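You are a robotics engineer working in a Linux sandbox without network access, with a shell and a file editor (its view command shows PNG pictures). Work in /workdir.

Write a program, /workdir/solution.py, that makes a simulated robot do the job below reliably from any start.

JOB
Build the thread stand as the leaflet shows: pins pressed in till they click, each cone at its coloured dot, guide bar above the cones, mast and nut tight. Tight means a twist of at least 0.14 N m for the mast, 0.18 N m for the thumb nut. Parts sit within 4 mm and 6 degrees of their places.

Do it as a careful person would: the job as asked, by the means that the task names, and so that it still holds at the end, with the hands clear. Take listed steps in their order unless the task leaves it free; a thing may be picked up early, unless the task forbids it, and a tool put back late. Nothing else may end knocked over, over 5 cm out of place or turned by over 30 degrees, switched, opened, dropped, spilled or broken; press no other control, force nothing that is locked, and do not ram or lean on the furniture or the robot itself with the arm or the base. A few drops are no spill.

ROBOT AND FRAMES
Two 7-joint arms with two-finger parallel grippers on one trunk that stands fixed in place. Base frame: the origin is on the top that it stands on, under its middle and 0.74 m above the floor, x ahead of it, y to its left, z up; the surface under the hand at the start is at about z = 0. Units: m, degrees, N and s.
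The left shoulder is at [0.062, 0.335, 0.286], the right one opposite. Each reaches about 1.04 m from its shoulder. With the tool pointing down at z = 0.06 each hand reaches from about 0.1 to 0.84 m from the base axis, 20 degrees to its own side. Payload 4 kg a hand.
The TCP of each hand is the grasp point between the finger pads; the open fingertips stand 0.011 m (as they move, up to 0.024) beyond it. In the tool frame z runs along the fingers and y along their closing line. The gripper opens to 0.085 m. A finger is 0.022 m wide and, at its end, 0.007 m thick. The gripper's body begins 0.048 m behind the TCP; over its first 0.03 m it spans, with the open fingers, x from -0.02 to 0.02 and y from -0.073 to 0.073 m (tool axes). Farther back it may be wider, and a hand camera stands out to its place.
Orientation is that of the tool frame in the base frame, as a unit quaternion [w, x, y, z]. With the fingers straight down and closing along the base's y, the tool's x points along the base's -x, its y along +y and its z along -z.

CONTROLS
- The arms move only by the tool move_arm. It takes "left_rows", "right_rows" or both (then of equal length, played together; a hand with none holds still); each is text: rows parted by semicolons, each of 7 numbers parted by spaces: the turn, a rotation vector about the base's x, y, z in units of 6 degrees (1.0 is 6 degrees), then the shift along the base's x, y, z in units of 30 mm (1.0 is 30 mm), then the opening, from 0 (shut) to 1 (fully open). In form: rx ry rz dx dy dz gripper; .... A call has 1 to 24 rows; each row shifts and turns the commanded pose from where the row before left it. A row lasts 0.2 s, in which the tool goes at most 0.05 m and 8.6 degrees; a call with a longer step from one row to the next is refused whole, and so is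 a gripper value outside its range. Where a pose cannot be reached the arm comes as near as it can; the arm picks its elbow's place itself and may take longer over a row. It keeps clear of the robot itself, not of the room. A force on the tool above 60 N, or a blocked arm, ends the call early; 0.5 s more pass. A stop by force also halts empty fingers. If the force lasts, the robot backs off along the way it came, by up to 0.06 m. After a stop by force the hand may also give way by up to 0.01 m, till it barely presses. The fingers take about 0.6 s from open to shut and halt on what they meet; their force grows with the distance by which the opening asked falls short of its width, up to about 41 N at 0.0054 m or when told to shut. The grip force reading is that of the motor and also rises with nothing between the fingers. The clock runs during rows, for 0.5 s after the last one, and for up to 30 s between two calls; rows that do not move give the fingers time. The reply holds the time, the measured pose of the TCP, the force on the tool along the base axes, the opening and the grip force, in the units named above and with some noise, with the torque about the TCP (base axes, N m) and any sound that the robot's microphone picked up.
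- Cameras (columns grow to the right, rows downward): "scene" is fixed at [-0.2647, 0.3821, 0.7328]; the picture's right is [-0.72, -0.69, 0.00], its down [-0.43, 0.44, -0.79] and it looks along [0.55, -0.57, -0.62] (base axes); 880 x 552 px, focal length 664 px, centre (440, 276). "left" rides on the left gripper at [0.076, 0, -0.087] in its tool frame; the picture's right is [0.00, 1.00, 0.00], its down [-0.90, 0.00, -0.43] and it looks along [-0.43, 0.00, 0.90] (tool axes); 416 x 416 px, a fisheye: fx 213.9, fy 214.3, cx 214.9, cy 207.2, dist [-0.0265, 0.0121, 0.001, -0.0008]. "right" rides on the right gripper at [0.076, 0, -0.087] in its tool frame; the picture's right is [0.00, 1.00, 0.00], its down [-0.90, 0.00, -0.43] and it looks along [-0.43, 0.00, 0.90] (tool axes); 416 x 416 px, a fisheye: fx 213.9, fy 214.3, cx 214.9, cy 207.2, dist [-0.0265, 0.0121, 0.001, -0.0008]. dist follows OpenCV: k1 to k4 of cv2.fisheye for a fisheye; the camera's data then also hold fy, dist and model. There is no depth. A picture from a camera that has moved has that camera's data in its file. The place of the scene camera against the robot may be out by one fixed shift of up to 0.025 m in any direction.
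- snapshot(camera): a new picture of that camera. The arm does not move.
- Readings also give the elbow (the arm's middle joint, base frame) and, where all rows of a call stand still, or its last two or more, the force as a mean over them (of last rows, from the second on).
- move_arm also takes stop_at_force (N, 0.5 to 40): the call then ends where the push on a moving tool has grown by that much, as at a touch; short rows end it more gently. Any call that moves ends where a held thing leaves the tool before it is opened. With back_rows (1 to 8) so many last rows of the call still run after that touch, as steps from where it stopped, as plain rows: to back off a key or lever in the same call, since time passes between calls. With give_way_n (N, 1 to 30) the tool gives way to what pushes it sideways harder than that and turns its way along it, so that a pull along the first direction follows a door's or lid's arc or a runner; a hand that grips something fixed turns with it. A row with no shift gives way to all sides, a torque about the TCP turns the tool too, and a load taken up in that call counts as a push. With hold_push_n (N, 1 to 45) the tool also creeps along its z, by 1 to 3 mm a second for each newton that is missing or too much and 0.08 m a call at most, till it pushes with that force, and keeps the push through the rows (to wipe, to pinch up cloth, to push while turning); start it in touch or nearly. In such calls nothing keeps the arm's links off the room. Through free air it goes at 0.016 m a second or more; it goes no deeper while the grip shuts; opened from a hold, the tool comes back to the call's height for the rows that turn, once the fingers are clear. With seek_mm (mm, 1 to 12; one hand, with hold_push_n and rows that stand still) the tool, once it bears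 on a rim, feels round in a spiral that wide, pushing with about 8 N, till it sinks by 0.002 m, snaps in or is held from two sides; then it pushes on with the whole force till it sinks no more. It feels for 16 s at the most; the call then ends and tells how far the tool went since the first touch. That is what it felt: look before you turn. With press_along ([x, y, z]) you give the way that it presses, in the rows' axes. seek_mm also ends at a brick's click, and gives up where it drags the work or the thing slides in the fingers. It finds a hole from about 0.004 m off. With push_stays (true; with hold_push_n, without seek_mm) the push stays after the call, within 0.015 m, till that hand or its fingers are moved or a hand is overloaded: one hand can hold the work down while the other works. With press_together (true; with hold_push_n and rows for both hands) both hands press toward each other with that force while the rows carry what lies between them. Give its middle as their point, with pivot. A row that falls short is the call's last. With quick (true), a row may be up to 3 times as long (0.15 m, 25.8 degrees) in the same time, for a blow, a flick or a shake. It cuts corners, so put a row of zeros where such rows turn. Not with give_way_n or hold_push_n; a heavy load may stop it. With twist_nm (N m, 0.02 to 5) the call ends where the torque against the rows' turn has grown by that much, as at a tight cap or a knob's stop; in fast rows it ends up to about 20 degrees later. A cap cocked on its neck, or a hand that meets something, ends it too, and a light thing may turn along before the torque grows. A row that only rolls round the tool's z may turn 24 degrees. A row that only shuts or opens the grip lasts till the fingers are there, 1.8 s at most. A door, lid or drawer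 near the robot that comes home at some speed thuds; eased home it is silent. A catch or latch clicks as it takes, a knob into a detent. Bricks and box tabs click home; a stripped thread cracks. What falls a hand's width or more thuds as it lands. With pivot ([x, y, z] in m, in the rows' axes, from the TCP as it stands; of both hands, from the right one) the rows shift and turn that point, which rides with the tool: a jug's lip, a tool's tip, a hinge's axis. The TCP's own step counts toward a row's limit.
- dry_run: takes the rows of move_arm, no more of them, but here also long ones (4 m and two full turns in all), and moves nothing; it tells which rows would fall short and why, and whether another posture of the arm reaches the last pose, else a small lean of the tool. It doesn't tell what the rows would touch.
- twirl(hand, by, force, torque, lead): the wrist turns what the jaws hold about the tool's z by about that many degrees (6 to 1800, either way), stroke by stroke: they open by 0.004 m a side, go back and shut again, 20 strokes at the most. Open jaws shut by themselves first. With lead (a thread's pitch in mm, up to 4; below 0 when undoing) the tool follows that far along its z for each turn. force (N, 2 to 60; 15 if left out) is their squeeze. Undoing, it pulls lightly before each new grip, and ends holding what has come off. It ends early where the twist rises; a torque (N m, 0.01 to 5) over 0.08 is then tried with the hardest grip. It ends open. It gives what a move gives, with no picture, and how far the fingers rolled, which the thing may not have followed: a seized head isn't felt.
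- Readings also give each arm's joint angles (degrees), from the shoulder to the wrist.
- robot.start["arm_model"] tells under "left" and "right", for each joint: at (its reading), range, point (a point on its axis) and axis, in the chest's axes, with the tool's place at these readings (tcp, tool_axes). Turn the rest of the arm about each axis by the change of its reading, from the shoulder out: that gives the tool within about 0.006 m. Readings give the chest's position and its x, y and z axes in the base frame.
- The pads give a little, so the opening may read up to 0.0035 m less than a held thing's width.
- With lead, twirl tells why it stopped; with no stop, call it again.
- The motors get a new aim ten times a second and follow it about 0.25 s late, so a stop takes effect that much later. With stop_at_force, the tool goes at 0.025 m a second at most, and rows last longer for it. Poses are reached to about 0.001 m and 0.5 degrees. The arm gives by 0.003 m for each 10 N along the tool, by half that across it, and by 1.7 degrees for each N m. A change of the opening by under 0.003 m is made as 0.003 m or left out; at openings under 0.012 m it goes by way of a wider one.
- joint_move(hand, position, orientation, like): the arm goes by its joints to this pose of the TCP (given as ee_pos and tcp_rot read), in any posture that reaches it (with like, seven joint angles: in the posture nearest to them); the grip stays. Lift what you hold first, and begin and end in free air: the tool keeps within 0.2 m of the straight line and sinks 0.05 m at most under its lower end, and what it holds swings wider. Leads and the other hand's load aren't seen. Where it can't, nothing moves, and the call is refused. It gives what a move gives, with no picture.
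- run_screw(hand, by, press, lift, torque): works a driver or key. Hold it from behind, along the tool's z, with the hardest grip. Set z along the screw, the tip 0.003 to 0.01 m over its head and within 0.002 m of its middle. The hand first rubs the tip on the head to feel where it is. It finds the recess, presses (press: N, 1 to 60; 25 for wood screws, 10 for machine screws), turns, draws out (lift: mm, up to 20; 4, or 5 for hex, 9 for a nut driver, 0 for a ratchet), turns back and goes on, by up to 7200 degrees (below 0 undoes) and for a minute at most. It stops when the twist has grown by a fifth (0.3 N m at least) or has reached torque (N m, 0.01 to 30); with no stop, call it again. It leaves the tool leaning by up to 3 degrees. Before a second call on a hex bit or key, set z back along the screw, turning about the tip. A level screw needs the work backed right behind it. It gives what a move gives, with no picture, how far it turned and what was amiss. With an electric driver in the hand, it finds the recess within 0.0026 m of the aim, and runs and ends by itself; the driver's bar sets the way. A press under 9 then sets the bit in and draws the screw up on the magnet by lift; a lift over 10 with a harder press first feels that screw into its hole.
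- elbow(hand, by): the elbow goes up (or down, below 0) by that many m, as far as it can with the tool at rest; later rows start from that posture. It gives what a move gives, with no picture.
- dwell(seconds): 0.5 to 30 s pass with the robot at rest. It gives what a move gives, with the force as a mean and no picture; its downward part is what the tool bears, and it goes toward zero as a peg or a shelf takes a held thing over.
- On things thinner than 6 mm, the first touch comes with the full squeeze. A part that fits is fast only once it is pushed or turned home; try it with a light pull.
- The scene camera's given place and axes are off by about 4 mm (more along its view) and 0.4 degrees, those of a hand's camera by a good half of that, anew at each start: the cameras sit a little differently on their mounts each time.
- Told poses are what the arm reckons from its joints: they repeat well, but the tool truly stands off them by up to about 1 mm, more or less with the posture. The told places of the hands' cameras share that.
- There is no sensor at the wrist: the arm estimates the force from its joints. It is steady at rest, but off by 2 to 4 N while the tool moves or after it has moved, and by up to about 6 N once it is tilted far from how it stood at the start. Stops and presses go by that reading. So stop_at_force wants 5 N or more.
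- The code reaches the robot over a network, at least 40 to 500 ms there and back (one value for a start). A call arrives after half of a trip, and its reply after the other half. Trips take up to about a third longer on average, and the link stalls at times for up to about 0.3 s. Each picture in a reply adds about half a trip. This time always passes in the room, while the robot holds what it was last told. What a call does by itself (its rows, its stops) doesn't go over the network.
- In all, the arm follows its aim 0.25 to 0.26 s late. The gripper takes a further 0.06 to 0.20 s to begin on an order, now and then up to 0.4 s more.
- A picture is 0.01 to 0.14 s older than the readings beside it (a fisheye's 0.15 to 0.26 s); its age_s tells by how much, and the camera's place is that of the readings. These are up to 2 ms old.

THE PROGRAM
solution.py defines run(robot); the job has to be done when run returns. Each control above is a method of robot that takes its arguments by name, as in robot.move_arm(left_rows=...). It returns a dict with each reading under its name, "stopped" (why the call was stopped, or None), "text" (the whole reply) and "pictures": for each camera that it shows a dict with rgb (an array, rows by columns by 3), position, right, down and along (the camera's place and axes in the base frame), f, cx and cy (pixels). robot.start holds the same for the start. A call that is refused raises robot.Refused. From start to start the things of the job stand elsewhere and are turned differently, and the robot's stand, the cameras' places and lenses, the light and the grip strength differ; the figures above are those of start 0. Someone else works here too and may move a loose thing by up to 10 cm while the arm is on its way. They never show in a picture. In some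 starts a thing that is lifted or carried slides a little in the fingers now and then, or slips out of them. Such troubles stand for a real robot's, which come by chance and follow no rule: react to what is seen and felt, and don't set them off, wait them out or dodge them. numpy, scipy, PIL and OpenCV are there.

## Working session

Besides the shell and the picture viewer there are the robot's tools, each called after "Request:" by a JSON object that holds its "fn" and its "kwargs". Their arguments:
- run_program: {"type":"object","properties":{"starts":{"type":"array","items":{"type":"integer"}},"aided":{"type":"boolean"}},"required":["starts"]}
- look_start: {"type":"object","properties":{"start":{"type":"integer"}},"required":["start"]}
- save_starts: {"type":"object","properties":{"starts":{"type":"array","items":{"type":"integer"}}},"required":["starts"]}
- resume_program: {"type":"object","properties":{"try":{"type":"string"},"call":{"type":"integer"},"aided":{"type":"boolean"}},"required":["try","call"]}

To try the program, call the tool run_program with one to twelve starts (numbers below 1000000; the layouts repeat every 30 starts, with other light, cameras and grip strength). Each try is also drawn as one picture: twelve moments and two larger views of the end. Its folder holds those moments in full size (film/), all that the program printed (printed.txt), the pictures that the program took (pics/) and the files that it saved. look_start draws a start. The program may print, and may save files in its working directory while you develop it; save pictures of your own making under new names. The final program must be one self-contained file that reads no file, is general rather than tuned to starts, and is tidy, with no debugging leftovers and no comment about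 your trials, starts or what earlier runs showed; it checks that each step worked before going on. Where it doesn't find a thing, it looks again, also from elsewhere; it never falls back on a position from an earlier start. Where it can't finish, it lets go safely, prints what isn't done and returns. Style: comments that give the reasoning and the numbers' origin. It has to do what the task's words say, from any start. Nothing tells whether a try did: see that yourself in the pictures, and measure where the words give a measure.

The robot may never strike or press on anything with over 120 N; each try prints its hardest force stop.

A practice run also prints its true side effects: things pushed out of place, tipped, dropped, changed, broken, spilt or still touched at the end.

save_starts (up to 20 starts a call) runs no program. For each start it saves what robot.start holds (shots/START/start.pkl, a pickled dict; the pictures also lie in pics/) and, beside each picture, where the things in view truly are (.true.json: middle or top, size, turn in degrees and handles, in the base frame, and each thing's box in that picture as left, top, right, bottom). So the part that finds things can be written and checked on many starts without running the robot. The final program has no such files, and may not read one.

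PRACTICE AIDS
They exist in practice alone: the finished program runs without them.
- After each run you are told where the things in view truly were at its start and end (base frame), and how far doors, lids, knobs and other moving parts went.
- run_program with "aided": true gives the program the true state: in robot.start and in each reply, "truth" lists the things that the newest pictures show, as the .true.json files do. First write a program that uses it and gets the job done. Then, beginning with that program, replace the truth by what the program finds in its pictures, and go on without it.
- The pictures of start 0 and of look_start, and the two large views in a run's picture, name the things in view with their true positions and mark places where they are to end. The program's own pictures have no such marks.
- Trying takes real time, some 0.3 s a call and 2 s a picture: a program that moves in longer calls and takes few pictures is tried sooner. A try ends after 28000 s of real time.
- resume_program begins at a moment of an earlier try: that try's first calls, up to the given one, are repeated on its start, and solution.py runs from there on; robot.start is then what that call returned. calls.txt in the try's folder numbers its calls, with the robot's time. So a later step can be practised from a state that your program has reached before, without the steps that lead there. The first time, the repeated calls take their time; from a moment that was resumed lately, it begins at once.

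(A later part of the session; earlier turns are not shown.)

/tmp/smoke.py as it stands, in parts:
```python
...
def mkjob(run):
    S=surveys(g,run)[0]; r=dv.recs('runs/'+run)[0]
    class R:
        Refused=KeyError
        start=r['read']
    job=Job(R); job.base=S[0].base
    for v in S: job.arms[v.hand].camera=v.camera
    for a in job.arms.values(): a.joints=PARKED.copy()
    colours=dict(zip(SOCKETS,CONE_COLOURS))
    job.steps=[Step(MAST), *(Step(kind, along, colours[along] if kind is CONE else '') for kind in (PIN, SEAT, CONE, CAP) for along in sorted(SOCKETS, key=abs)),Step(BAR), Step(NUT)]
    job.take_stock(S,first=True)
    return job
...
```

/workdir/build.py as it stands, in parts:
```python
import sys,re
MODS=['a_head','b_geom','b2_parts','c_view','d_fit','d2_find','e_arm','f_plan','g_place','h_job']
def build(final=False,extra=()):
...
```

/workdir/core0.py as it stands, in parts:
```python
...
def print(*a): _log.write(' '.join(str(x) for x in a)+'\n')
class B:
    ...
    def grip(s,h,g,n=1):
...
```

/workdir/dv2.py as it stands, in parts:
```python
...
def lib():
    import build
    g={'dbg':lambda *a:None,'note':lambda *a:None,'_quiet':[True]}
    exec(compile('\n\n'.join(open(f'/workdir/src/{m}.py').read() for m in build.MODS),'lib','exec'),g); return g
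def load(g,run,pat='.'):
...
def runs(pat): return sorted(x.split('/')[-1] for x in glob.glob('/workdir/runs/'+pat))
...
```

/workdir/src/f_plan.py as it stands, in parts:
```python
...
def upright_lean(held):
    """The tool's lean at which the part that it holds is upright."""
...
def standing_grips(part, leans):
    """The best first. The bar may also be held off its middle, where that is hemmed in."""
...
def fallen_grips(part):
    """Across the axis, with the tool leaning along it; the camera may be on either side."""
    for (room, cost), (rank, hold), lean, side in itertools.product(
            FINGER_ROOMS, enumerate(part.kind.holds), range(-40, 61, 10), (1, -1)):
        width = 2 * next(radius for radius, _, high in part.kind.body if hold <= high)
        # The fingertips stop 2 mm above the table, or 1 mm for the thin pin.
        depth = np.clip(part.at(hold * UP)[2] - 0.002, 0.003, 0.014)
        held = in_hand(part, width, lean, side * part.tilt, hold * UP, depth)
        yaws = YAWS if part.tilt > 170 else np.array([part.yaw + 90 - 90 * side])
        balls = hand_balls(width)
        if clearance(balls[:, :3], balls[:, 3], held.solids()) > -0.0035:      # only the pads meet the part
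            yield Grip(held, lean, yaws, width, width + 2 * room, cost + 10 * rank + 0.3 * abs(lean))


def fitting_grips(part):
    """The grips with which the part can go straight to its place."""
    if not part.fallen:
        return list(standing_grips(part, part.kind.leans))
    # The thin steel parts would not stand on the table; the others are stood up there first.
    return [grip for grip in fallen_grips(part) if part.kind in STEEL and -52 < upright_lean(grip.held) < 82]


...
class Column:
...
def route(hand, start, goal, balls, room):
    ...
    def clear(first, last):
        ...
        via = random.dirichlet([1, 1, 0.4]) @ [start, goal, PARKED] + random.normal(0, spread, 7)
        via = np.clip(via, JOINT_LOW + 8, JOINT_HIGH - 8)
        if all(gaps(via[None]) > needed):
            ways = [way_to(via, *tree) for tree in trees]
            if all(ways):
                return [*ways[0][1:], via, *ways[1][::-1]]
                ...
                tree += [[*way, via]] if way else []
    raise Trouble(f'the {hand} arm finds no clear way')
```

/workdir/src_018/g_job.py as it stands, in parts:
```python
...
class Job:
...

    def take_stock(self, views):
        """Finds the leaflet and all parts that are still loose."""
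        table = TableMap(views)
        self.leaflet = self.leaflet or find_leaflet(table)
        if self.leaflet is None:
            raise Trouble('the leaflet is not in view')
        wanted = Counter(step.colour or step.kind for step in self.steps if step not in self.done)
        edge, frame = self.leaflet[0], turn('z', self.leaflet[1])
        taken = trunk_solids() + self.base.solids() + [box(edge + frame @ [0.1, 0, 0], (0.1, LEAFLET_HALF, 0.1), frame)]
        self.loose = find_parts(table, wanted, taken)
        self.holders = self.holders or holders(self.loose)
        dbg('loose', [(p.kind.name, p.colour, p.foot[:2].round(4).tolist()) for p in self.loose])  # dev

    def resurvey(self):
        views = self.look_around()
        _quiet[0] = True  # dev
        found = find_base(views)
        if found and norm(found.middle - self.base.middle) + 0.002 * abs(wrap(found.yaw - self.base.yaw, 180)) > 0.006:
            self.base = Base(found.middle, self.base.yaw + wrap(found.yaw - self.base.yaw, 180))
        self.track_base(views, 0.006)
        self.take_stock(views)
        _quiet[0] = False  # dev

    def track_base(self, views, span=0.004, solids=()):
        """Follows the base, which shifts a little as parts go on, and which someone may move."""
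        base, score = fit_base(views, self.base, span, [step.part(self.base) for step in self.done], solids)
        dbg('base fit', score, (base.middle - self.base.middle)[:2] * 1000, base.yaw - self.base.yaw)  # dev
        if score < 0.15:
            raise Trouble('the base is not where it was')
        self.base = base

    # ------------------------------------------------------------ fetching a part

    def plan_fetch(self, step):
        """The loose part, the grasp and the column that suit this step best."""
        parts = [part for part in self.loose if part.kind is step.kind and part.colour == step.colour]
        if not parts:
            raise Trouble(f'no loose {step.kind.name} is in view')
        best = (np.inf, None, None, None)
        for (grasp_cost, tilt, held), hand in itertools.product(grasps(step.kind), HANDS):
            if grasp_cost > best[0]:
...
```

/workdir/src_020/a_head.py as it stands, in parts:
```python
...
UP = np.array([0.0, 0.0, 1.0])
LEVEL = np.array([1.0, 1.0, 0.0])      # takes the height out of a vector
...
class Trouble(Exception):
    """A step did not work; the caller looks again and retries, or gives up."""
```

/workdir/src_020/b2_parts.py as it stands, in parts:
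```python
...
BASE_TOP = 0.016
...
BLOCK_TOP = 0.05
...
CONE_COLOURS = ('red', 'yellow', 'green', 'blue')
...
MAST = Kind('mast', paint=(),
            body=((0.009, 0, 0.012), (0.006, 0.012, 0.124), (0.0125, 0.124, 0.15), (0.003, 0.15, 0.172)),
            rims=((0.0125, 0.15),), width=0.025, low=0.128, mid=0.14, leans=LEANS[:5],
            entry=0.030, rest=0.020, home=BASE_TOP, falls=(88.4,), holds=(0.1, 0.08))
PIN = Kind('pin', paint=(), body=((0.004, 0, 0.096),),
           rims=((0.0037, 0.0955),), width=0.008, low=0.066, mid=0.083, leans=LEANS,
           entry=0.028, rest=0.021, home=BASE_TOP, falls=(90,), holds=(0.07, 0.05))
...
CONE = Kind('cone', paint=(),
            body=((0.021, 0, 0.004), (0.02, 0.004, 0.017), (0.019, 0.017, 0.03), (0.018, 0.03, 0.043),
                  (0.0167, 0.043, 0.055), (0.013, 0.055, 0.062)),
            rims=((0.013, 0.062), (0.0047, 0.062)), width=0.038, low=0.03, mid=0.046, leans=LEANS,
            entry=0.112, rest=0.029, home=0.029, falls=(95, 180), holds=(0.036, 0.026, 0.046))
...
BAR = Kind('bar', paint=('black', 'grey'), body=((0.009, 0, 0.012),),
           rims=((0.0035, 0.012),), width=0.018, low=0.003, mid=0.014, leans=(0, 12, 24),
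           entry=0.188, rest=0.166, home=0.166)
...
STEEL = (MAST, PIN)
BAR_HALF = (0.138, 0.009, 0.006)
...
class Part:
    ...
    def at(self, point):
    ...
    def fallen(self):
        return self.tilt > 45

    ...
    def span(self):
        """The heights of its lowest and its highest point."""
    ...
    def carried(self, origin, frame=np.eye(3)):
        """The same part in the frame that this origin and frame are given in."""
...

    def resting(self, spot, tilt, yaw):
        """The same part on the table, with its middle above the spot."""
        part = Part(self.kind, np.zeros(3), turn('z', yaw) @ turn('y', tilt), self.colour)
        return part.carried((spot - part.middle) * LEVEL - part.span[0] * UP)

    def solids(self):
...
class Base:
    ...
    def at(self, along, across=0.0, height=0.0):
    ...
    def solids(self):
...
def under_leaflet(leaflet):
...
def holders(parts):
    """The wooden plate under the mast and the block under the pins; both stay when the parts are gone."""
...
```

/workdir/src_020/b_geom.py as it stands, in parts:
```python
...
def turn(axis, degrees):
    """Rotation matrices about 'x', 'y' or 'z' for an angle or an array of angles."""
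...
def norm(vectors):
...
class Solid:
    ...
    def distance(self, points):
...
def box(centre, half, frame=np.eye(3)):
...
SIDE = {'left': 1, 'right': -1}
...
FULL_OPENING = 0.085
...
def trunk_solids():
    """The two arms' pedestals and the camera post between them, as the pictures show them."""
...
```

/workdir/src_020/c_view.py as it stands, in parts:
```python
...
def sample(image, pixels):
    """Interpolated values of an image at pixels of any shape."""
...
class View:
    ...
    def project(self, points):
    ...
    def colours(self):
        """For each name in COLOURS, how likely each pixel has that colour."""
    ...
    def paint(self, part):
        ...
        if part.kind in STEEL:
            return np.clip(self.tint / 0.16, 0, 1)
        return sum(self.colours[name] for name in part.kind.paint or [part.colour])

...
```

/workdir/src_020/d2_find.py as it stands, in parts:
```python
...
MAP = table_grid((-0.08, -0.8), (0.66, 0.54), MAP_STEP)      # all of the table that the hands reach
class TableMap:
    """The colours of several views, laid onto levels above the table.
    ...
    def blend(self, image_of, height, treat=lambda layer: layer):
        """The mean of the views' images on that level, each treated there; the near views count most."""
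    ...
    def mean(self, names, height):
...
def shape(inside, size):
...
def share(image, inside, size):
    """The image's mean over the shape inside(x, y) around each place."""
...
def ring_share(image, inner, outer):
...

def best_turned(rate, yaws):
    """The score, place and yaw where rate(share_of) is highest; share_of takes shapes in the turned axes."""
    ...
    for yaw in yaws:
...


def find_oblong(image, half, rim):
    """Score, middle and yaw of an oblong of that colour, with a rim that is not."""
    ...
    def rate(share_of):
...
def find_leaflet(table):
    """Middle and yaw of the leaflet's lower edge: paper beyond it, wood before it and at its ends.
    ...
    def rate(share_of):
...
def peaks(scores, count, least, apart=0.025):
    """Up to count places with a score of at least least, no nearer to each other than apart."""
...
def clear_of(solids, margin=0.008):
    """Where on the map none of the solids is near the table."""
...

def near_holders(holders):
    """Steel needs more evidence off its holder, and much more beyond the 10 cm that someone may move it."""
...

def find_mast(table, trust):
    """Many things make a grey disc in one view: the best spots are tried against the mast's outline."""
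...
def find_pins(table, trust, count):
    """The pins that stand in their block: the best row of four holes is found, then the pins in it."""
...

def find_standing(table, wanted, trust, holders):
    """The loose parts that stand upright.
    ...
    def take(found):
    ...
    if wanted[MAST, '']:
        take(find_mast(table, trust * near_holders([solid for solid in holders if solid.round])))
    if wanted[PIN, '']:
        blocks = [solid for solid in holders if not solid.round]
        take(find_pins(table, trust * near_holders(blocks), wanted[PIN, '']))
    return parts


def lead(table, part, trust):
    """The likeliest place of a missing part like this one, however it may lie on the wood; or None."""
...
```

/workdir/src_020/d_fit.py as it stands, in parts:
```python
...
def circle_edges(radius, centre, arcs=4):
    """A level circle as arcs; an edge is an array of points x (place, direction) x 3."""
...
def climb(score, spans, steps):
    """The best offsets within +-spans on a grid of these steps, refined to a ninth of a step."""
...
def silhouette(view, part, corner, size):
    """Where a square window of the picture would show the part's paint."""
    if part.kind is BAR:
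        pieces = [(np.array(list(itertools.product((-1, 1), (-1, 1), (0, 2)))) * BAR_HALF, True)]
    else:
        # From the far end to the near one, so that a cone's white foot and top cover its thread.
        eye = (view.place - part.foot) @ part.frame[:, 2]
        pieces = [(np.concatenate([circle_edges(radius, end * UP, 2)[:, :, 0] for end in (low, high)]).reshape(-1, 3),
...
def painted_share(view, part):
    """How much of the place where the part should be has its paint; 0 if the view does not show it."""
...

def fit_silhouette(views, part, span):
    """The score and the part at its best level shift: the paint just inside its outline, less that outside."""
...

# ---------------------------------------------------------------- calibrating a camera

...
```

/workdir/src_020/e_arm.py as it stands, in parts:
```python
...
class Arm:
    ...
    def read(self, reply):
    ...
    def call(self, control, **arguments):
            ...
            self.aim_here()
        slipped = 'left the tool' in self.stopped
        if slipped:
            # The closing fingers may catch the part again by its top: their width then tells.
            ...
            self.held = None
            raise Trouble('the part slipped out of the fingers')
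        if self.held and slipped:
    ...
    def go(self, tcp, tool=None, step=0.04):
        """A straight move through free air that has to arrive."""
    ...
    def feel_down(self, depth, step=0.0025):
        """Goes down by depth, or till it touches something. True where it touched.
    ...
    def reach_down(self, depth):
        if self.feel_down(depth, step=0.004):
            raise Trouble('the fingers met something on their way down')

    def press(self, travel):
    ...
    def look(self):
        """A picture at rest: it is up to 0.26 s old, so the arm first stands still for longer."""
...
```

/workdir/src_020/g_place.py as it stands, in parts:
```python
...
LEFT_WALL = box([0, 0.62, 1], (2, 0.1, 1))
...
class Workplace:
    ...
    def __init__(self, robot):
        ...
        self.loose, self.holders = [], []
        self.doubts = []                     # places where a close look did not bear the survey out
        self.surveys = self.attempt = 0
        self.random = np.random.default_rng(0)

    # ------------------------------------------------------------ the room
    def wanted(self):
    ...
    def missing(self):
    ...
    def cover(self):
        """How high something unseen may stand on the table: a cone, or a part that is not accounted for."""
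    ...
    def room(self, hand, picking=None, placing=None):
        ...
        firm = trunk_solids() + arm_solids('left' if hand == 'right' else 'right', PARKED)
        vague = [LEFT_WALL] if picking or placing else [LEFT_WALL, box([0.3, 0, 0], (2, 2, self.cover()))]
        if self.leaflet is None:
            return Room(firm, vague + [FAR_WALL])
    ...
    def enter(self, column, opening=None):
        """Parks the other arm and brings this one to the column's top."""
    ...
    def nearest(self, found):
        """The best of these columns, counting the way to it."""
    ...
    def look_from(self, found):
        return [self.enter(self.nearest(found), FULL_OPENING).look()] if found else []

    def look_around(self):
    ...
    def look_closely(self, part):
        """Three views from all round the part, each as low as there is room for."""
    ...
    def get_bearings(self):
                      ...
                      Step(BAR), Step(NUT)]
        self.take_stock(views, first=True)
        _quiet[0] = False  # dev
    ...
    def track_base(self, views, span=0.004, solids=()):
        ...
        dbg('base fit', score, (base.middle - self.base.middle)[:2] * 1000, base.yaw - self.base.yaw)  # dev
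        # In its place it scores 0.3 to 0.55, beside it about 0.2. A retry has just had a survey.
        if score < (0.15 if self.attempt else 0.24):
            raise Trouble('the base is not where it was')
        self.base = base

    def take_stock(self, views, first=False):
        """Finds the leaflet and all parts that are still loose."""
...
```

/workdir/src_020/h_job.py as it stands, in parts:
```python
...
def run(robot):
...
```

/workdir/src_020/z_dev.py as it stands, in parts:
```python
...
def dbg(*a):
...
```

```bash
cd /workdir && python3 - <<'E'
def edit(p,*pairs):
    p='src/'+p+'.py'; s=open(p).read()
    for a,b in pairs:
        assert s.count(a)==1,(p,a,s.count(a)); s=s.replace(a,b)
    open(p,'w').write(s)
def between(p,a,b,new):
    p='src/'+p+'.py'; s=open(p).read(); i=s.index(a); j=s.index(b,i) if b else len(s)
    open(p,'w').write(s[:i]+new+s[j:])

edit('a_head',('''    """A step did not work; the caller looks again and retries, or gives up."""
''','''    """A step did not work; the caller looks again and retries, or gives up."""

    def __init__(self, reason, lost=None):
        super().__init__(reason)
        self.lost = lost      # a part that is now missing, where it was last known to be


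class NoWay(Trouble):
    """An arm was not moved, as no way to its goal is clear."""
'''))
edit('f_plan',("raise Trouble(f'the {hand} arm finds no clear way')","raise NoWay(f'the {hand} arm finds no clear way')"),
 ('''        # The fingertips stop 2 mm above the table, or 1 mm for the thin pin.
        depth = np.clip(part.at(hold * UP)[2] - 0.002, 0.003, 0.014)
''','''        # The fingertips stop 2 mm above what it lies on, or 1 mm for the thin pin.
        depth = np.clip(part.at(hold * UP)[2] - part.span[0] - 0.002, 0.003, 0.014)
'''),
 ('''    if not part.fallen:
        return list(standing_grips(part, part.kind.leans))
    # The thin steel parts would not stand on the table; the others are stood up there first.
    return [grip for grip in fallen_grips(part) if part.kind in STEEL and -52 < upright_lean(grip.held) < 82]
''','''    if part.kind in STEEL and part.fallen:
        return [grip for grip in fallen_grips(part) if -52 < upright_lean(grip.held) < 82]
    # The steel parts are too thin to be stood up on the table first. The others are, if they lie or are perched.
    if part.kind not in STEEL and (part.fallen or part.foot[2] > 0.001):
        return []
    return list(standing_grips(part, part.kind.leans))
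'''))
edit('b2_parts',("return self.tilt > 45","return self.tilt > 10"),
 ('''    def resting(self, spot, tilt, yaw):
        """The same part on the table, with its middle above the spot."""
        part = Part(self.kind, np.zeros(3), turn('z', yaw) @ turn('y', tilt), self.colour)
        return part.carried((spot - part.middle) * LEVEL - part.span[0] * UP)
''','''    def posed(self, middle, tilt, yaw):
        frame = turn('z', yaw) @ turn('y', tilt)
        return Part(self.kind, middle - frame[:, 2] * self.kind.height / 2, frame, self.colour)

    def resting(self, spot, tilt, yaw):
        """The same part on the table, with its middle above the spot."""
        part = self.posed(spot, tilt, yaw)
        return part.carried(-part.span[0] * UP)
'''))
edit('c_view',('''            return np.clip(self.tint / 0.16, 0, 1)
''','''            # The black bar and the purple base have the tint too. Steel's own colour passes for any of these three.
            return np.clip(self.tint / 0.16, 0, 1) * sum(self.colours[name] for name in ('wood', 'white', 'grey'))
'''))
edit('d_fit',('''        pieces = [(np.array(list(itertools.product((-1, 1), (-1, 1), (0, 2)))) * BAR_HALF, True)]
''','''        pieces = [(np.array(list(itertools.product((-1, 1), (-1, 1), (0, 2)))) * BAR_HALF, True)]
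    elif part.kind in STEEL and not part.fallen:      # its sides mirror the table
        pieces = [(circle_edges(radius, height * UP)[:, :, 0].reshape(-1, 3), True) for radius, height in part.kind.rims]
'''))
between('d_fit','def fit_silhouette','# ---------------------------------------------------------------- calibrating','''def paint_beside(view, part, others):
    """The part's paint in the view, without that which other parts account for."""
    known = np.zeros(view.rgb.shape[:2], np.float32)
    for other in others:
        if (other.kind.paint, other.colour) == (part.kind.paint, part.colour):
            known = np.maximum(known, silhouette(view, other, 0, len(known)))
    return view.paint(part) * (1 - cv2.dilate(known, np.ones((5, 5), np.uint8)))


def fit_silhouette(paints, part, spans):
    """The score and the part at its best shift: the paint just inside its outline, less that outside."""
    matches = {}
    for view, paint in paints.items():
        radius = np.hypot(part.kind.height / 2, max(piece[0] for piece in part.kind.body))
        half = int(1.2 * view.focal[0] * radius / norm(part.middle - view.place)) + 8
        mask = silhouette(view, part, view.project(part.middle) - half, 2 * half + 1)
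        band = mask - cv2.GaussianBlur(mask, (0, 0), 3)
        matches[view] = cv2.filter2D(paint, -1, 2 * band / (np.abs(band).sum() + 1e-6))
    middle, lowest = part.middle, part.span[0]

    def score(shifts):
        return (np.mean([sample(match, view.project(middle + shifts)) for view, match in matches.items()], 0)
                - (lowest + shifts[:, 2] < -0.001))
    shift, best = climb(score, spans, [0.002, 0.002, 0.004])
    return best, part.carried(shift)


def fit_pose(views, part, others):
    """The score and the pose, upright or fallen, in which the views show this part near its place."""
    paints = {view: paint_beside(view, part, others) for view in views}

    def best_of(parts, span, rise):
        return max((fit_silhouette(paints, part, [span, span, rise]) for part in parts), key=lambda fit: fit[0])

    fits = []
    for tilt in (0, *part.kind.falls):
        thin = part.kind in STEEL and tilt > 0
        yaws = np.arange(0, 360, 6 if thin else 15) if tilt % 180 else np.zeros(1)
        nudges = np.linspace(-1, 1, 5 if tilt % 180 else 1)
        # It may have come to rest on something, as high as the pins' block; a thin one also aslant.
        score, seen = best_of([part.resting(part.middle, tilt, yaw).carried(BLOCK_TOP / 2 * UP) for yaw in yaws],
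                              0.012 + part.kind.height / 8, 0.6 * BLOCK_TOP)
        for width in (12, 4, 1.5):
            score, seen = best_of([part.posed(seen.middle, seen.tilt + 3 * width * steeper, seen.yaw + width * nudge)
                                   for steeper in (nudges if thin else [0]) for nudge in nudges], 0.004, 0.008)
        if part.kind is PIN and seen.tilt > 90:      # its ends are alike
            seen = part.posed(seen.middle, 180 - seen.tilt, seen.yaw + 180)
        # Most parts end on the table: another pose has to fit clearly better.
        fits += [best_of([part.resting(seen.middle, tilt, seen.yaw + 2 * nudge) for nudge in nudges], 0.004, 0),
                 (score - 0.03, seen)]
    dbg('pose', part.kind.name, [(round(p.tilt), round(p.yaw), round(p.span[0] * 1000), round(float(s), 2)) for s, p in fits])  # dev
    return max(fits, key=lambda fit: fit[0])


''')
between('d2_find','def near_holders','def find_mast','')
edit('d2_find',('''def find_standing(table, wanted, trust, holders):''','''def find_standing(table, wanted, trust, blocks):'''),
('''        take(find_mast(table, trust * near_holders([solid for solid in holders if solid.round])))
''','''        take(find_mast(table, trust))
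'''),
('''        blocks = [solid for solid in holders if not solid.round]
        take(find_pins(table, trust * near_holders(blocks), wanted[PIN, '']))
''','''        # A pin needs more evidence off its block, and much more beyond the 10 cm that someone may move that.
        near = 1 - 0.4 * clear_of(blocks, 0.0) - 0.5 * clear_of(blocks, 0.1) if blocks else 1
        take(find_pins(table, trust * near, wanted[PIN, '']))
'''))
between('d2_find','def lead(',None,'''def likeness(table, part):
    """A map of how much each place looks like this part, however it may lie on the table or the base."""
    radius, half = max(piece[0] for piece in part.kind.body), part.kind.height / 2
    size = np.hypot(radius, half)

    def line(paint, yaw):
        """High where a line stands out on both sides, which an edge does not."""
        def strip(low, high):
            return turned_share(yaw)(paint, lambda u, v: (abs(u) < half - 0.008) & (v > low) & (v < high), half + 0.01)
        return strip(-0.003, 0.003) - np.maximum(strip(radius + 0.002, radius + 0.008),
                                                 strip(-radius - 0.008, -radius - 0.002))

    def blob(paint):
        return ring_share(paint, 0, 0.7 * radius) * (1 - ring_share(paint, size + 0.004, size + 0.01)) ** 2
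    paints = [table.blend(lambda view: view.paint(part), floor + min(radius, half + 0.003)) for floor in (0, BASE_TOP)]
    if part.kind in STEEL:
        return np.max([line(paint, yaw) for paint in paints for yaw in range(0, 180, 6)], 0)
    return np.max([blob(paint) for paint in paints], 0)
''')
between('d2_find','def best_turned','def find_oblong','''def turned_share(yaw):
    """The function share for shapes that are given in axes turned by yaw."""
    cos, sin = np.cos(np.radians(yaw)), np.sin(np.radians(yaw))
    return lambda image, inside, size: share(image, lambda x, y: inside(x * cos + y * sin, y * cos - x * sin), size)


def best_turned(rate, yaws):
    """The score, place and yaw where the map rate(turned_share(yaw)) is highest."""
    best = (-np.inf, None, None)
    for yaw in yaws:
        scores = rate(turned_share(yaw))
        if scores.max() > best[0]:
            best = (scores.max(), MAP.reshape(-1, 3)[scores.argmax()].copy(), yaw)
    return best


''')
edit('e_arm',('''        slipped = 'left the tool' in self.stopped
''','''        slipped, load = 'left the tool' in self.stopped, self.held and self.load
'''),
("raise Trouble('the part slipped out of the fingers')","raise Trouble('the part slipped out of the fingers', load)"),
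('''        if self.feel_down(depth, step=0.004):
            raise Trouble('the fingers met something on their way down')
''','''        """Takes the open fingers down round a part. They may find its support up to 3 mm higher than thought."""
        floor = self.aim[2] - depth
        if self.feel_down(depth, step=0.004):
            if self.tcp[2] > floor + 0.003:
                raise Trouble('the fingers met something on their way down')
            self.go(self.aim + 0.001 * UP)
'''))
edit('g_place',
('''        self.doubts = []                     # places where a close look did not bear the survey out
''','''        self.doubts = []                     # places where a close look did not bear the survey out
        self.first_survey = None             # its views, and a map of where it had no part of the kit
        self.step = self.lost = None         # the step in hand, and its part where it went missing
'''),
('''        vague = [LEFT_WALL] if picking or placing else [LEFT_WALL, box([0.3, 0, 0], (2, 2, self.cover()))]
''','''        # An arm that reaches round the post to the other side may find no way back.
        vague = [LEFT_WALL, box([-0.53, -0.6 * SIDE[hand], 0], (0.5, 0.5, 0.4))]
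        if not (picking or placing):
            vague.append(box([0.3, 0, 0], (2, 2, self.cover())))
            if self.step and self.attempt:      # a part that was lost may be on its place
                firm += self.step.part(self.base).solids()
'''),
('''        return [self.enter(self.nearest(found), FULL_OPENING).look()] if found else []
''','''        """A view from the best of these columns; none if there is no way to it."""
        try:
            return [self.enter(self.nearest(found), FULL_OPENING).look()] if found else []
        except NoWay:
            return []
'''),
('''        # In its place it scores 0.3 to 0.55, beside it about 0.2. A retry has just had a survey.
        if score < (0.15 if self.attempt else 0.24):
''','''        # In its place it scores 0.22 to 0.55, beside it about 0.2. A retry has just had a survey.
        if score < (0.15 if self.attempt else 0.2):
'''),
("self.take_stock(views, first=True)","self.first_survey = None\n        self.take_stock(views)"))
between('g_place','    def take_stock',None,'''    def take_stock(self, views):
        """Finds the leaflet and all parts that are still loose."""
        table = TableMap(views)
        self.leaflet = self.leaflet or find_leaflet(table)
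        if self.leaflet is None:
            raise Trouble('the leaflet is not in view')
        self.wood = table.mean(('wood', 'yellow', 'purple'), 0.0)
        trust = clear_of([*trunk_solids(), under_leaflet(self.leaflet)])
        for place in self.doubts:
            trust[norm(MAP - place * LEVEL) < 0.015] *= 0.7
        known = self.loose
        found = find_standing(table, self.wanted(), trust * clear_of(self.base.solids()),
                              [solid for solid in self.holders if not solid.round])
        # A part at a new place may have fallen there: only a close look tells how it lies.
        self.loose = [part for part in found if not self.first_survey or part.kind in (BAR, PIN) or any(
            old.kind is part.kind and not old.fallen and norm(old.foot - part.foot) < 0.008 for old in known)]
        self.holders += holders([part for part in self.loose if part.foot[2] > 0
                                 and all(holder.distance(part.foot) > 0.004 for holder in self.holders)])
        # Upright steel hardly shows from afar, and it may stay upright where it lands.
        for part in (self.lost, *known, *found):
            if part and part.kind in STEEL and self.missing()[part.kind, ''] and (part.kind is MAST or part is self.lost):
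                self.inspect(part)
        for kind, colour in self.missing():
            if kind is not BAR:
                self.search(table, trust, Part(kind, np.zeros(3), colour=colour))
        self.first_survey = self.first_survey or (views, clear_of(
            [solid for part in self.loose for solid in part.solids()], 0.03))
        dbg('loose', [(p.kind.name, p.colour, p.middle[:2].round(4).tolist(), round(p.tilt)) for p in self.loose])  # dev

    def leads(self, table, part):
        """A map of how well each place is worth a close look for this part."""
        scores, on_wood = likeness(table, part), ring_share(self.wood, 0.04, 0.07)
        if not self.first_survey:
            return scores * on_wood
        # What looked like it from the start is something else; and it has probably not gone far.
        views, bare = self.first_survey
        before = cv2.dilate(likeness(TableMap(views), part), shape(lambda x, y: np.hypot(x, y) <= 0.016, 0.016))
        near = np.exp(-(norm(MAP - self.lost.middle * LEVEL) / 0.25) ** 2) if self.lost else 1
        return (scores - before * bare) * (0.4 + 0.6 * on_wood) * (0.5 + 0.5 * near)

    def search(self, table, trust, part):
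        """Inspects the likeliest places, one after the other, till no such part is missing."""
        key = part.kind, part.colour
        scores = self.leads(table, part) * trust
        for _ in range(self.missing()[key] + 2):
            scores *= clear_of([solid for other in self.loose for solid in other.solids()], 0.002)
            for place in peaks(scores, min(1, self.missing()[key]), 0.06):
                scores[norm(MAP - place) < 0.015 + part.kind.height / 4] = 0
                self.inspect(part.resting(place, 0, 0))

    def inspect(self, part):
        """Looks closely at where a part may be. If it is there, it joins the loose ones as it lies."""
        views = self.look_closely(part.resting(part.middle, 0, 0))
        if len(views) > 1:
            fitted = [step.part(self.base) for step in self.steps if step in self.done or step is self.step]
            # The true pose scores 0.35 to 0.75, a place without the part about 0.15.
            score, seen = fit_pose(views, part, self.loose + fitted)
            dbg('note inspect', part.kind.name, score, seen.middle, round(seen.tilt), round(seen.yaw))  # dev
            if score > 0.27 and all(norm(seen.middle - other.middle) > 0.012 for other in self.loose):
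                self.loose.append(seen)
''')
E
sed -i 's/job.take_stock(S,first=True)/job.take_stock(S)/' /tmp/smoke.py
cat > /tmp/t23.py <<'E'
# offline: fit_pose on every recorded close look
import sys,time; sys.path.insert(0,'/workdir')
from dv2 import *
from multiprocessing import Pool
g=lib(); globals().update({k:v for k,v in g.items() if not k.startswith('__')})
cv2.setNumThreads(1)
def one(run):
    L=open(f'runs/{run}/log.txt').read().split('\n'); out=''; V={v.k:v for v in load(g,run,'close')}; ks=[]; seen=[]
    for l in L:
        m=re.search(r'snap p(\d+) \w+ (\w+)',l)
        if m: ks=(ks+[int(m[1])])[-3:] if m[2]=='close' else []
        m=re.match(r'note inspect (\w+) (\S+) \[(.*)\] (\S+) (\S+)',l)
        if m:
            c=np.array(m[3].split(),float); vs=[V[k] for k in ks]; ks=[]
            if any(n==m[1] and norm(c-p)<0.006 for n,p in seen): continue
            seen.append((m[1],c)); kind=g[m[1].upper()]; v=vs[-1]
            tr=[t for w in vs for t in (w.truth or []) if m[1] in t['name'] and norm((np.array(t['centre'])-c)[:2])<0.05]
            tr=min(tr,key=lambda t:norm(t['centre']-c)) if tr else None
            col=''
            if kind is CONE: col=max(CONE_COLOURS,key=lambda n:painted_share(v,Part(CONE,c,colour=n).resting(c,float(m[4]),float(m[5]))))
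            msg=[]; g['dbg']=lambda *a:msg.append(a[2]); t=time.time()
            s,p=fit_pose(vs,Part(kind,c,colour=col).resting(c+[.004,-.003,0],0,0),v.loose+[d.part(v.base) for d in v.done])
            out+=f"{run[-2:]} {v.k} {m[1]} old {float(m[2]):.2f} {m[4]} {m[5]} new {s:.2f} {p.tilt:.0f} {p.yaw:.0f} z{p.span[0]*1000:.0f} d{((p.middle-c)*1000).round().tolist()}"+(f" true {((p.middle-tr['centre'])*1000).round().tolist()} t{tr.get('tilt')}" if tr else '')+f" {[x[2:] for x in msg[0]]} {time.time()-t:.0f}s\n"
    return out
if __name__=='__main__':
    with Pool(2) as p: print(''.join(p.map(one,runs('020_*')+['019_start53'],1)))
E
time python3 /tmp/t23.py
```

```text
61 66 cone old 0.67 95 170 new 0.68 95 169 z0 d[0.0, 0.0, -0.0] true [0.0, 0.0, 1.0] t95 [(0, 0.26), (6, 0.22), (0, 0.68), (-1, 0.67), (0, 0.19), (-1, 0.16)] 1s
61 70 cone old 0.76 0 0 new 0.77 0 -18 z1 d[0.0, -0.0, 1.0] true [1.0, -0.0, 1.0] t0 [(0, 0.75), (1, 0.77), (0, 0.23), (6, 0.23), (0, 0.22), (6, 0.26)] 1s
61 91 cap old 0.54 0 0 new 0.54 0 -20 z0 d[0.0, -0.0, 0.0] true [-0.0, -1.0, 0.0] t0 [(0, 0.54), (1, 0.51), (0, 0.36), (-1, 0.34), (0, 0.24), (-1, 0.22)] 2s
61 108 cap old 0.51 0 0 new 0.51 0 -20 z0 d[-0.0, -0.0, 0.0] true [-1.0, -0.0, 0.0] t0 [(0, 0.51), (2, 0.47), (0, 0.34), (-1, 0.32), (0, 0.22), (-1, 0.2)] 2s
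62 68 seat old 0.66 0 0 new 0.72 0 -18 z4 d[-0.0, 0.0, 4.0] [(0, 0.65), (4, 0.72)] 0s
62 89 cone old 0.74 0 0 new 0.76 0 -18 z2 d[0.0, 0.0, 2.0] true [-1.0, -1.0, 2.0] t0 [(0, 0.74), (2, 0.76), (0, 0.23), (9, 0.22), (0, 0.22), (-1, 0.19)] 1s
62 115 cone old 0.61 95 -112 new 0.61 95 -111 z0 d[0.0, -0.0, -0.0] true [-1.0, -2.0, 1.0] t95 [(0, 0.24), (4, 0.2), (0, 0.61), (0, 0.58), (0, 0.22), (-1, 0.19)] 1s
62 118 cone old 0.41 0 0 new 0.41 0 -20 z0 d[0.0, -0.0, 0.0] true [-1.0, -0.0, 0.0] t0 [(0, 0.41), (2, 0.39), (0, 0.16), (13, 0.14), (0, 0.18), (15, 0.22)] 1s
62 159 cone old 0.78 95 146 new 0.77 95 145 z0 d[0.0, -0.0, -0.0] true [-2.0, 0.0, 1.0] t95 [(0, 0.15), (10, 0.15), (0, 0.77), (-1, 0.76), (0, 0.2), (-1, 0.18)] 1s
62 163 cone old 0.77 0 0 new 0.77 0 -20 z0 d[0.0, -0.0, 0.0] true [0.0, -0.0, 0.0] t0 [(0, 0.77), (1, 0.74), (0, 0.24), (3, 0.23), (0, 0.22), (5, 0.24)] 1s
62 183 cap old 0.48 0 0 new 0.48 0 -20 z0 d[-0.0, 0.0, 0.0] true [-2.0, -2.0, 0.0] t0 [(0, 0.48), (2, 0.44), (0, 0.38), (-1, 0.35), (0, 0.24), (-1, 0.23)] 2s
62 201 cap old 0.52 0 0 new 0.52 0 -20 z0 d[0.0, -0.0, 0.0] true [-1.0, -1.0, 0.0] t0 [(0, 0.52), (5, 0.45), (0, 0.33), (0, 0.3), (0, 0.25), (-1, 0.24)] 2s
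62 275 cap old 0.53 0 0 new 0.53 0 -20 z0 d[0.0, 0.0, 0.0] true [-1.0, -3.0, 0.0] t0 [(0, 0.53), (1, 0.48), (0, 0.34), (0, 0.31), (0, 0.24), (-1, 0.23)] 2s
63 58 seat old 0.67 0 0 new 0.73 0 -18 z2 d[0.0, 0.0, 2.0] true [0.0, 0.0, 2.0] t0 [(0, 0.67), (2, 0.73)] 0s
63 77 seat old 0.71 0 0 new 0.74 0 -18 z2 d[0.0, 0.0, 2.0] true [-0.0, 0.0, 1.0] t0 [(0, 0.71), (2, 0.74)] 0s
63 94 cone old 0.70 0 0 new 0.70 0 -20 z0 d[-0.0, -0.0, 0.0] true [1.0, 1.0, 0.0] t0 [(0, 0.7), (1, 0.67), (0, 0.25), (6, 0.23), (0, 0.23), (6, 0.29)] 1s
63 115 cap old 0.55 0 0 new 0.55 0 -20 z0 d[-0.0, 0.0, 0.0] true [-0.0, -0.0, 0.0] t0 [(0, 0.55), (1, 0.5), (0, 0.36), (0, 0.32), (0, 0.25), (-1, 0.23)] 1s
63 132 cap old 0.35 117 133 new 0.36 117 134 z0 d[0.0, 0.0, -0.0] true [0.0, 3.0, 1.0] t117 [(0, 0.25), (1, 0.22), (0, 0.36), (1, 0.33), (0, 0.23), (-1, 0.2)] 1s
64 36 mast old 0.35 88 95 new 0.11 0 -20 z0 d[-21.0, -23.0, 75.0] [(0, 0.11), (4, 0.08), (0, 0.06), (-1, 0.04)] 4s
64 62 mast old 0.35 88 94 new 0.08 0 -18 z32 d[14.0, 1.0, 106.0] [(0, -0.0), (32, 0.08), (0, 0.04), (1, 0.01)] 4s
65 36 mast old 0.28 88 88 new 0.09 0 -18 z54 d[17.0, -3.0, 129.0] [(0, -0.01), (54, 0.09), (0, 0.06), (7, 0.05)] 4s
65 49 mast old 0.11 88 56 new 0.17 0 -20 z0 d[12.0, -38.0, 75.0] [(0, 0.17), (1, 0.14), (0, 0.1), (9, 0.08)] 3s
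66 36 mast old 0.35 88 -89 new 0.11 70 -82 z6 d[8.0, -34.0, 32.0] [(0, 0.0), (40, 0.08), (0, 0.05), (6, 0.11)] 3s
66 62 mast old 0.34 88 -89 new 0.11 0 -18 z38 d[21.0, -1.0, 113.0] [(0, 0.02), (38, 0.11), (0, 0.03), (40, 0.09)] 4s
66 74 mast old 0.32 88 -89 new 0.12 123 -95 z38 d[18.0, -31.0, 76.0] [(0, 0.0), (48, 0.02), (0, 0.03), (38, 0.12)] 3s
67 68 seat old 0.75 0 0 new 0.75 0 -20 z0 d[0.0, 0.0, 0.0] true [1.0, -0.0, -1.0] t0 [(0, 0.75), (1, 0.72)] 0s
67 136 cone old 0.75 95 -73 new 0.76 95 -74 z-1 d[0.0, 0.0, -1.0] true [0.0, -1.0, 0.0] t95 [(0, 0.26), (3, 0.21), (0, 0.75), (-1, 0.76), (0, 0.21), (-1, 0.18)] 1s
67 186 cone old 0.08 95 4 new 0.09 95 91 z0 d[-6.0, 8.0, -0.0] [(0, 0.07), (8, 0.05), (0, 0.09), (-1, 0.06), (0, 0.04), (31, 0.04)] 1s
67 188 cone old 0.14 95 -17 new 0.05 95 17 z0 d[-24.0, 7.0, -0.0] [(0, 0.02), (53, 0.03), (0, 0.05), (15, 0.04), (0, 0.05), (41, 0.05)] 1s
67 229 cone old 0.11 95 17 new 0.00 0 -20 z0 d[7.0, -27.0, 12.0] [(0, 0.0), (66, -0.02), (0, 0.0), (72, -0.02), (0, 0.0), (49, -0.02)] 1s
67 284 cone old 0.00 0 0 new 0.01 0 -20 z0 d[27.0, -17.0, 0.0] [(0, 0.01), (61, -0.02), (0, 0.0), (50, -0.01), (0, -0.0), (55, -0.01)] 1s
67 379 cone old 0.02 180 0 new 0.03 95 -33 z12 d[26.0, 2.0, -0.0] [(0, 0.02), (38, -0.0), (0, 0.03), (12, 0.03), (0, 0.01), (36, 0.02)] 1s
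68 67 seat old 0.72 0 0 new 0.72 0 -18 z2 d[0.0, -0.0, 2.0] true [-0.0, -0.0, 1.0] t0 [(0, 0.72), (2, 0.72)] 0s
68 80 seat old 0.69 0 0 new 0.68 0 -20 z0 d[0.0, -0.0, 0.0] true [0.0, 0.0, -1.0] t0 [(0, 0.68), (2, 0.68)] 0s
68 93 seat old 0.72 0 0 new 0.72 0 -20 z0 d[0.0, 0.0, 0.0] true [0.0, -0.0, -1.0] t0 [(0, 0.72), (2, 0.71)] 0s
68 129 cone old 0.69 95 -154 new 0.40 95 16 z0 d[2.0, 1.0, -0.0] true [1.0, 0.0, 1.0] t95 [(0, 0.19), (7, 0.17), (0, 0.4), (-1, 0.37), (0, 0.24), (-1, 0.21)] 1s
68 142 cone old 0.69 0 0 new 0.69 0 -20 z0 d[0.0, 0.0, 0.0] true [0.0, -1.0, 0.0] t0 [(0, 0.69), (1, 0.68), (0, 0.26), (-1, 0.23), (0, 0.21), (5, 0.23)] 1s
68 159 cone old 0.62 95 -38 new 0.62 95 -39 z0 d[0.0, 0.0, -0.0] true [2.0, -0.0, 1.0] t95 [(0, 0.15), (8, 0.15), (0, 0.62), (-1, 0.61), (0, 0.18), (0, 0.15)] 1s
68 176 cone old 0.62 95 -110 new 0.63 95 -109 z-1 d[0.0, -0.0, -1.0] true [1.0, -1.0, 0.0] t95 [(0, 0.15), (11, 0.13), (0, 0.62), (-1, 0.63), (0, 0.16), (-1, 0.14)] 1s
68 180 cone old 0.67 0 0 new 0.68 0 -20 z0 d[0.0, -0.0, 0.0] true [1.0, 0.0, 0.0] t0 [(0, 0.68), (1, 0.65), (0, 0.25), (-1, 0.23), (0, 0.25), (8, 0.29)] 1s
68 197 cap old 0.54 0 0 new 0.54 0 -20 z0 d[0.0, 0.0, 0.0] true [0.0, -0.0, 0.0] t0 [(0, 0.54), (0, 0.51), (0, 0.32), (-1, 0.29), (0, 0.23), (-1, 0.21)] 1s
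68 214 cap old 0.53 0 0 new 0.53 0 -20 z0 d[0.0, -0.0, 0.0] true [-1.0, -0.0, 0.0] t0 [(0, 0.53), (0, 0.5), (0, 0.34), (-1, 0.32), (0, 0.24), (-1, 0.22)] 2s
68 255 nut old 0.65 0 0 new 0.66 0 -18 z2 d[-0.0, 0.0, 2.0] [(0, 0.64), (2, 0.66), (0, 0.48), (-1, 0.46)] 1s
69 36 mast old 0.33 88 -89 new 0.10 123 -72 z38 d[36.0, -29.0, 76.0] [(0, 0.04), (40, 0.05), (0, 0.02), (38, 0.1)] 3s
70 36 mast old 0.33 88 -90 new 0.10 76 -93 z19 d[2.0, -31.0, 37.0] [(0, 0.02), (53, 0.06), (0, 0.03), (19, 0.1)] 3s
70 77 pin old 0.51 90 56 new 0.59 84 -124 z2 d[-1.0, -1.0, 7.0] [(0, 0.12), (49, 0.2), (0, 0.51), (2, 0.59)] 3s
70 107 pin old 0.21 90 116 new 0.19 0 -18 z36 d[-12.0, 1.0, 80.0] [(0, 0.02), (36, 0.19), (0, 0.1), (-1, 0.08)] 3s
70 121 pin old 0.05 90 138 new 0.28 0 -20 z0 d[17.0, -11.0, 44.0] [(0, 0.28), (45, 0.17), (0, 0.04), (-1, 0.15)] 4s
53 59 pin old 0.54 90 44 new 0.46 90 -136 z0 d[-1.0, -1.0, 0.0] [(0, 0.0), (38, 0.14), (0, 0.46), (-1, 0.42)] 3s

real	0m44.997s
user	1m24.061s
sys	0m0.810s
```

```bash
cd /workdir && cat > /tmp/ed.py <<'E'
def edit(p,*pairs):
    p='/workdir/src/'+p+'.py'; s=open(p).read()
    for a,b in pairs:
        assert s.count(a)==1,(p,a,s.count(a)); s=s.replace(a,b)
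    open(p,'w').write(s)
def between(p,a,b,new):
    p='/workdir/src/'+p+'.py'; s=open(p).read(); i=s.index(a); j=s.index(b,i) if b else len(s)
    open(p,'w').write(s[:i]+new+s[j:])
E
python3 - <<'E'
import sys; sys.path.insert(0,'/tmp')
from ed import *
between('d_fit','''    def best_of(parts, span, rise):''',"    dbg('pose'",'''    def best_of(parts, span, rise=0.0):
        return max((fit_silhouette(paints, part, [span, span, rise]) for part in parts), key=lambda fit: fit[0])

    fits = []
    for tilt in (0, *part.kind.falls):
        thin = part.kind in STEEL and tilt > 0
        yaws = np.arange(0, 360, 6 if thin else 15) if tilt % 180 else [0]
        nudges = np.linspace(-1, 1, 5) if tilt % 180 else [0]
        poses, span = [part.resting(part.middle, tilt, yaw) for yaw in yaws], 0.012 + part.kind.height / 8
        # It may also have come to rest on something, as high as the pins' block; a thin one also aslant.
        flat, perched = best_of(poses, span), best_of(poses, span, BLOCK_TOP)
        for width in (12, 4, 1.5):
            seen = flat[1]
            flat = best_of([part.resting(seen.middle, tilt, seen.yaw + width * nudge) for nudge in nudges], 0.004)
            seen = perched[1]
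            perched = best_of([part.posed(seen.middle, seen.tilt + 3 * width * steeper, seen.yaw + width * nudge)
                               for steeper in (nudges if thin else [0]) for nudge in nudges], 0.004, 0.008)
        score, seen = perched
        if part.kind is PIN and seen.tilt > 90:      # its ends are alike
            seen = part.posed(seen.middle, 180 - seen.tilt, seen.yaw + 180)
        # Most parts end on the table: another pose has to be clearly higher and fit clearly better.
        fits.append((score, seen) if score > flat[0] + 0.03 and seen.middle[2] > flat[1].middle[2] + 0.005 else flat)
''')
E
cat >> /tmp/t23.py <<'E'
E
python3 /tmp/t23.py | cut -c1-120 | grep -vE 'new 0.[01]' | awk '{print}' | grep -E 'seat|pin|129|nut|117'
cat > /tmp/t24.py <<'E'
# standing steel in recorded close looks
import sys,time; sys.path.insert(0,'/workdir')
from dv2 import *
g=lib(); globals().update({k:v for k,v in g.items() if not k.startswith('__')})
for run in runs('020_*')+['019_start53']:
    V=load(g,run,'close'); n=0
    for i in range(len(V)-2):
        vs=V[i:i+3]
        if vs[2].k-vs[0].k!=2 or (i+3<len(V) and V[i+3].k==vs[2].k+1) : continue
        c=np.mean([v.place for v in vs],0); v=vs[0]
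        parts=[p for p in v.loose+[d.part(v.base) for d in v.done] if p.kind in STEEL and not p.fallen and norm((p.foot-c)[:2])<0.09 and min(w.place[2] for w in vs)>p.span[1]+0.08]
        for p in parts[:1]:
            if n>2: continue
            n+=1
            msg=[]; g['dbg']=lambda *a:msg.append(a[2])
            s,q=fit_pose(vs,p.resting(p.foot+[.004,-.003,0],0,0),[])
            print(run[-2:],v.k,p.kind.name,f'{s:.2f} off {norm((p.foot-c)[:2]):.2f} cam {c[2]:.2f}',((q.foot-p.foot)*1000).round(),msg[0])
E
python3 /tmp/t24.py
```

```text
62 68 seat old 0.66 0 0 new 0.66 0 -0 z0 d[-0.0, 0.0, 0.0] [(0, 0.66)] 0s
63 58 seat old 0.67 0 0 new 0.67 0 -0 z0 d[0.0, 0.0, 0.0] true [0.0, 0.0, -1.0] t0 [(0, 0.67)] 0s
63 77 seat old 0.71 0 0 new 0.71 0 -0 z0 d[0.0, -0.0, 0.0] true [0.0, -0.0, -1.0] t0 [(0, 0.71)] 0s
63 132 cap old 0.35 117 133 new 0.36 117 134 z0 d[0.0, 0.0, -0.0] true [0.0, 3.0, 1.0] t117 [(0, 0.26), (0, 0.36), (0, 0
67 68 seat old 0.75 0 0 new 0.75 0 -0 z0 d[0.0, -0.0, 0.0] true [1.0, -0.0, -1.0] t0 [(0, 0.75)] 0s
68 67 seat old 0.72 0 0 new 0.72 0 -0 z0 d[0.0, 0.0, 0.0] true [-0.0, 0.0, -1.0] t0 [(0, 0.72)] 0s
68 80 seat old 0.69 0 0 new 0.68 0 -0 z0 d[0.0, -0.0, 0.0] true [0.0, 0.0, -1.0] t0 [(0, 0.68)] 0s
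68 93 seat old 0.72 0 0 new 0.72 0 -0 z0 d[0.0, 0.0, 0.0] true [0.0, -0.0, -1.0] t0 [(0, 0.72)] 0s
68 129 cone old 0.69 95 -154 new 0.68 95 -154 z0 d[0.0, 0.0, -0.0] true [-1.0, -0.0, 1.0] t95 [(0, 0.18), (0, 0.68), (0,
68 255 nut old 0.65 0 0 new 0.64 0 -0 z0 d[0.0, -0.0, 0.0] [(0, 0.64), (0, 0.5)] 2s
70 77 pin old 0.51 90 56 new 0.62 84 -124 z2 d[-1.0, -1.0, 7.0] [(0, 0.13), (2, 0.62)] 4s
70 121 pin old 0.05 90 138 new 0.28 0 -0 z0 d[16.0, -10.0, 44.0] [(0, 0.28), (0, 0.15)] 5s
53 59 pin old 0.54 90 44 new 0.45 90 45 z0 d[-1.0, -1.0, 0.0] [(0, 0.18), (0, 0.45)] 4s
61 117 mast 0.11 off 0.00 cam 0.30 [-31. -56.  12.] [(0, 0, 0, 0.08), (82, 86, 19, 0.11)]
61 129 mast 0.09 off 0.00 cam 0.30 [-14.  71.  -7.] [(0, 0, 0, 0.05), (88, -83, 0, 0.09)]
61 141 mast 0.09 off 0.00 cam 0.30 [ 10. -24. -16.] [(0, 0, 0, 0.09), (88, -133, 0, 0.07)]
62 287 mast 0.19 off 0.00 cam 0.30 [-17.  15. -16.] [(0, 0, 0, 0.19), (88, -103, 0, 0.11)]
63 141 mast 0.09 off 0.00 cam 0.30 [ 25.   5. -16.] [(0, 0, 0, 0.09), (88, -95, 0, 0.08)]
65 34 pin 0.49 off 0.07 cam 0.31 [ 1. -0. -5.] [(0, 0, 0, 0.49), (90, 165, 0, 0.05)]
67 159 pin 0.15 off 0.08 cam 0.25 [ 23. -55. -13.] [(0, 0, 0, 0.09), (78, 132, -1, 0.15)]
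67 268 pin 0.39 off 0.06 cam 0.25 [-1. -0. -3.] [(0, 0, 13, 0.39), (70, -40, 9, 0.26)]
67 326 mast 0.16 off 0.00 cam 0.31 [-10.  25. -16.] [(0, 0, 0, 0.16), (88, -91, 0, 0.12)]
68 264 mast 0.06 off 0.00 cam 0.30 [-10.   2. -16.] [(0, 0, 0, 0.06), (88, -83, 0, 0.06)]
53 123 mast 0.09 off 0.00 cam 0.30 [-15.  25. -16.] [(0, 0, 0, 0.09), (99, 96, 27, 0.08)]
```

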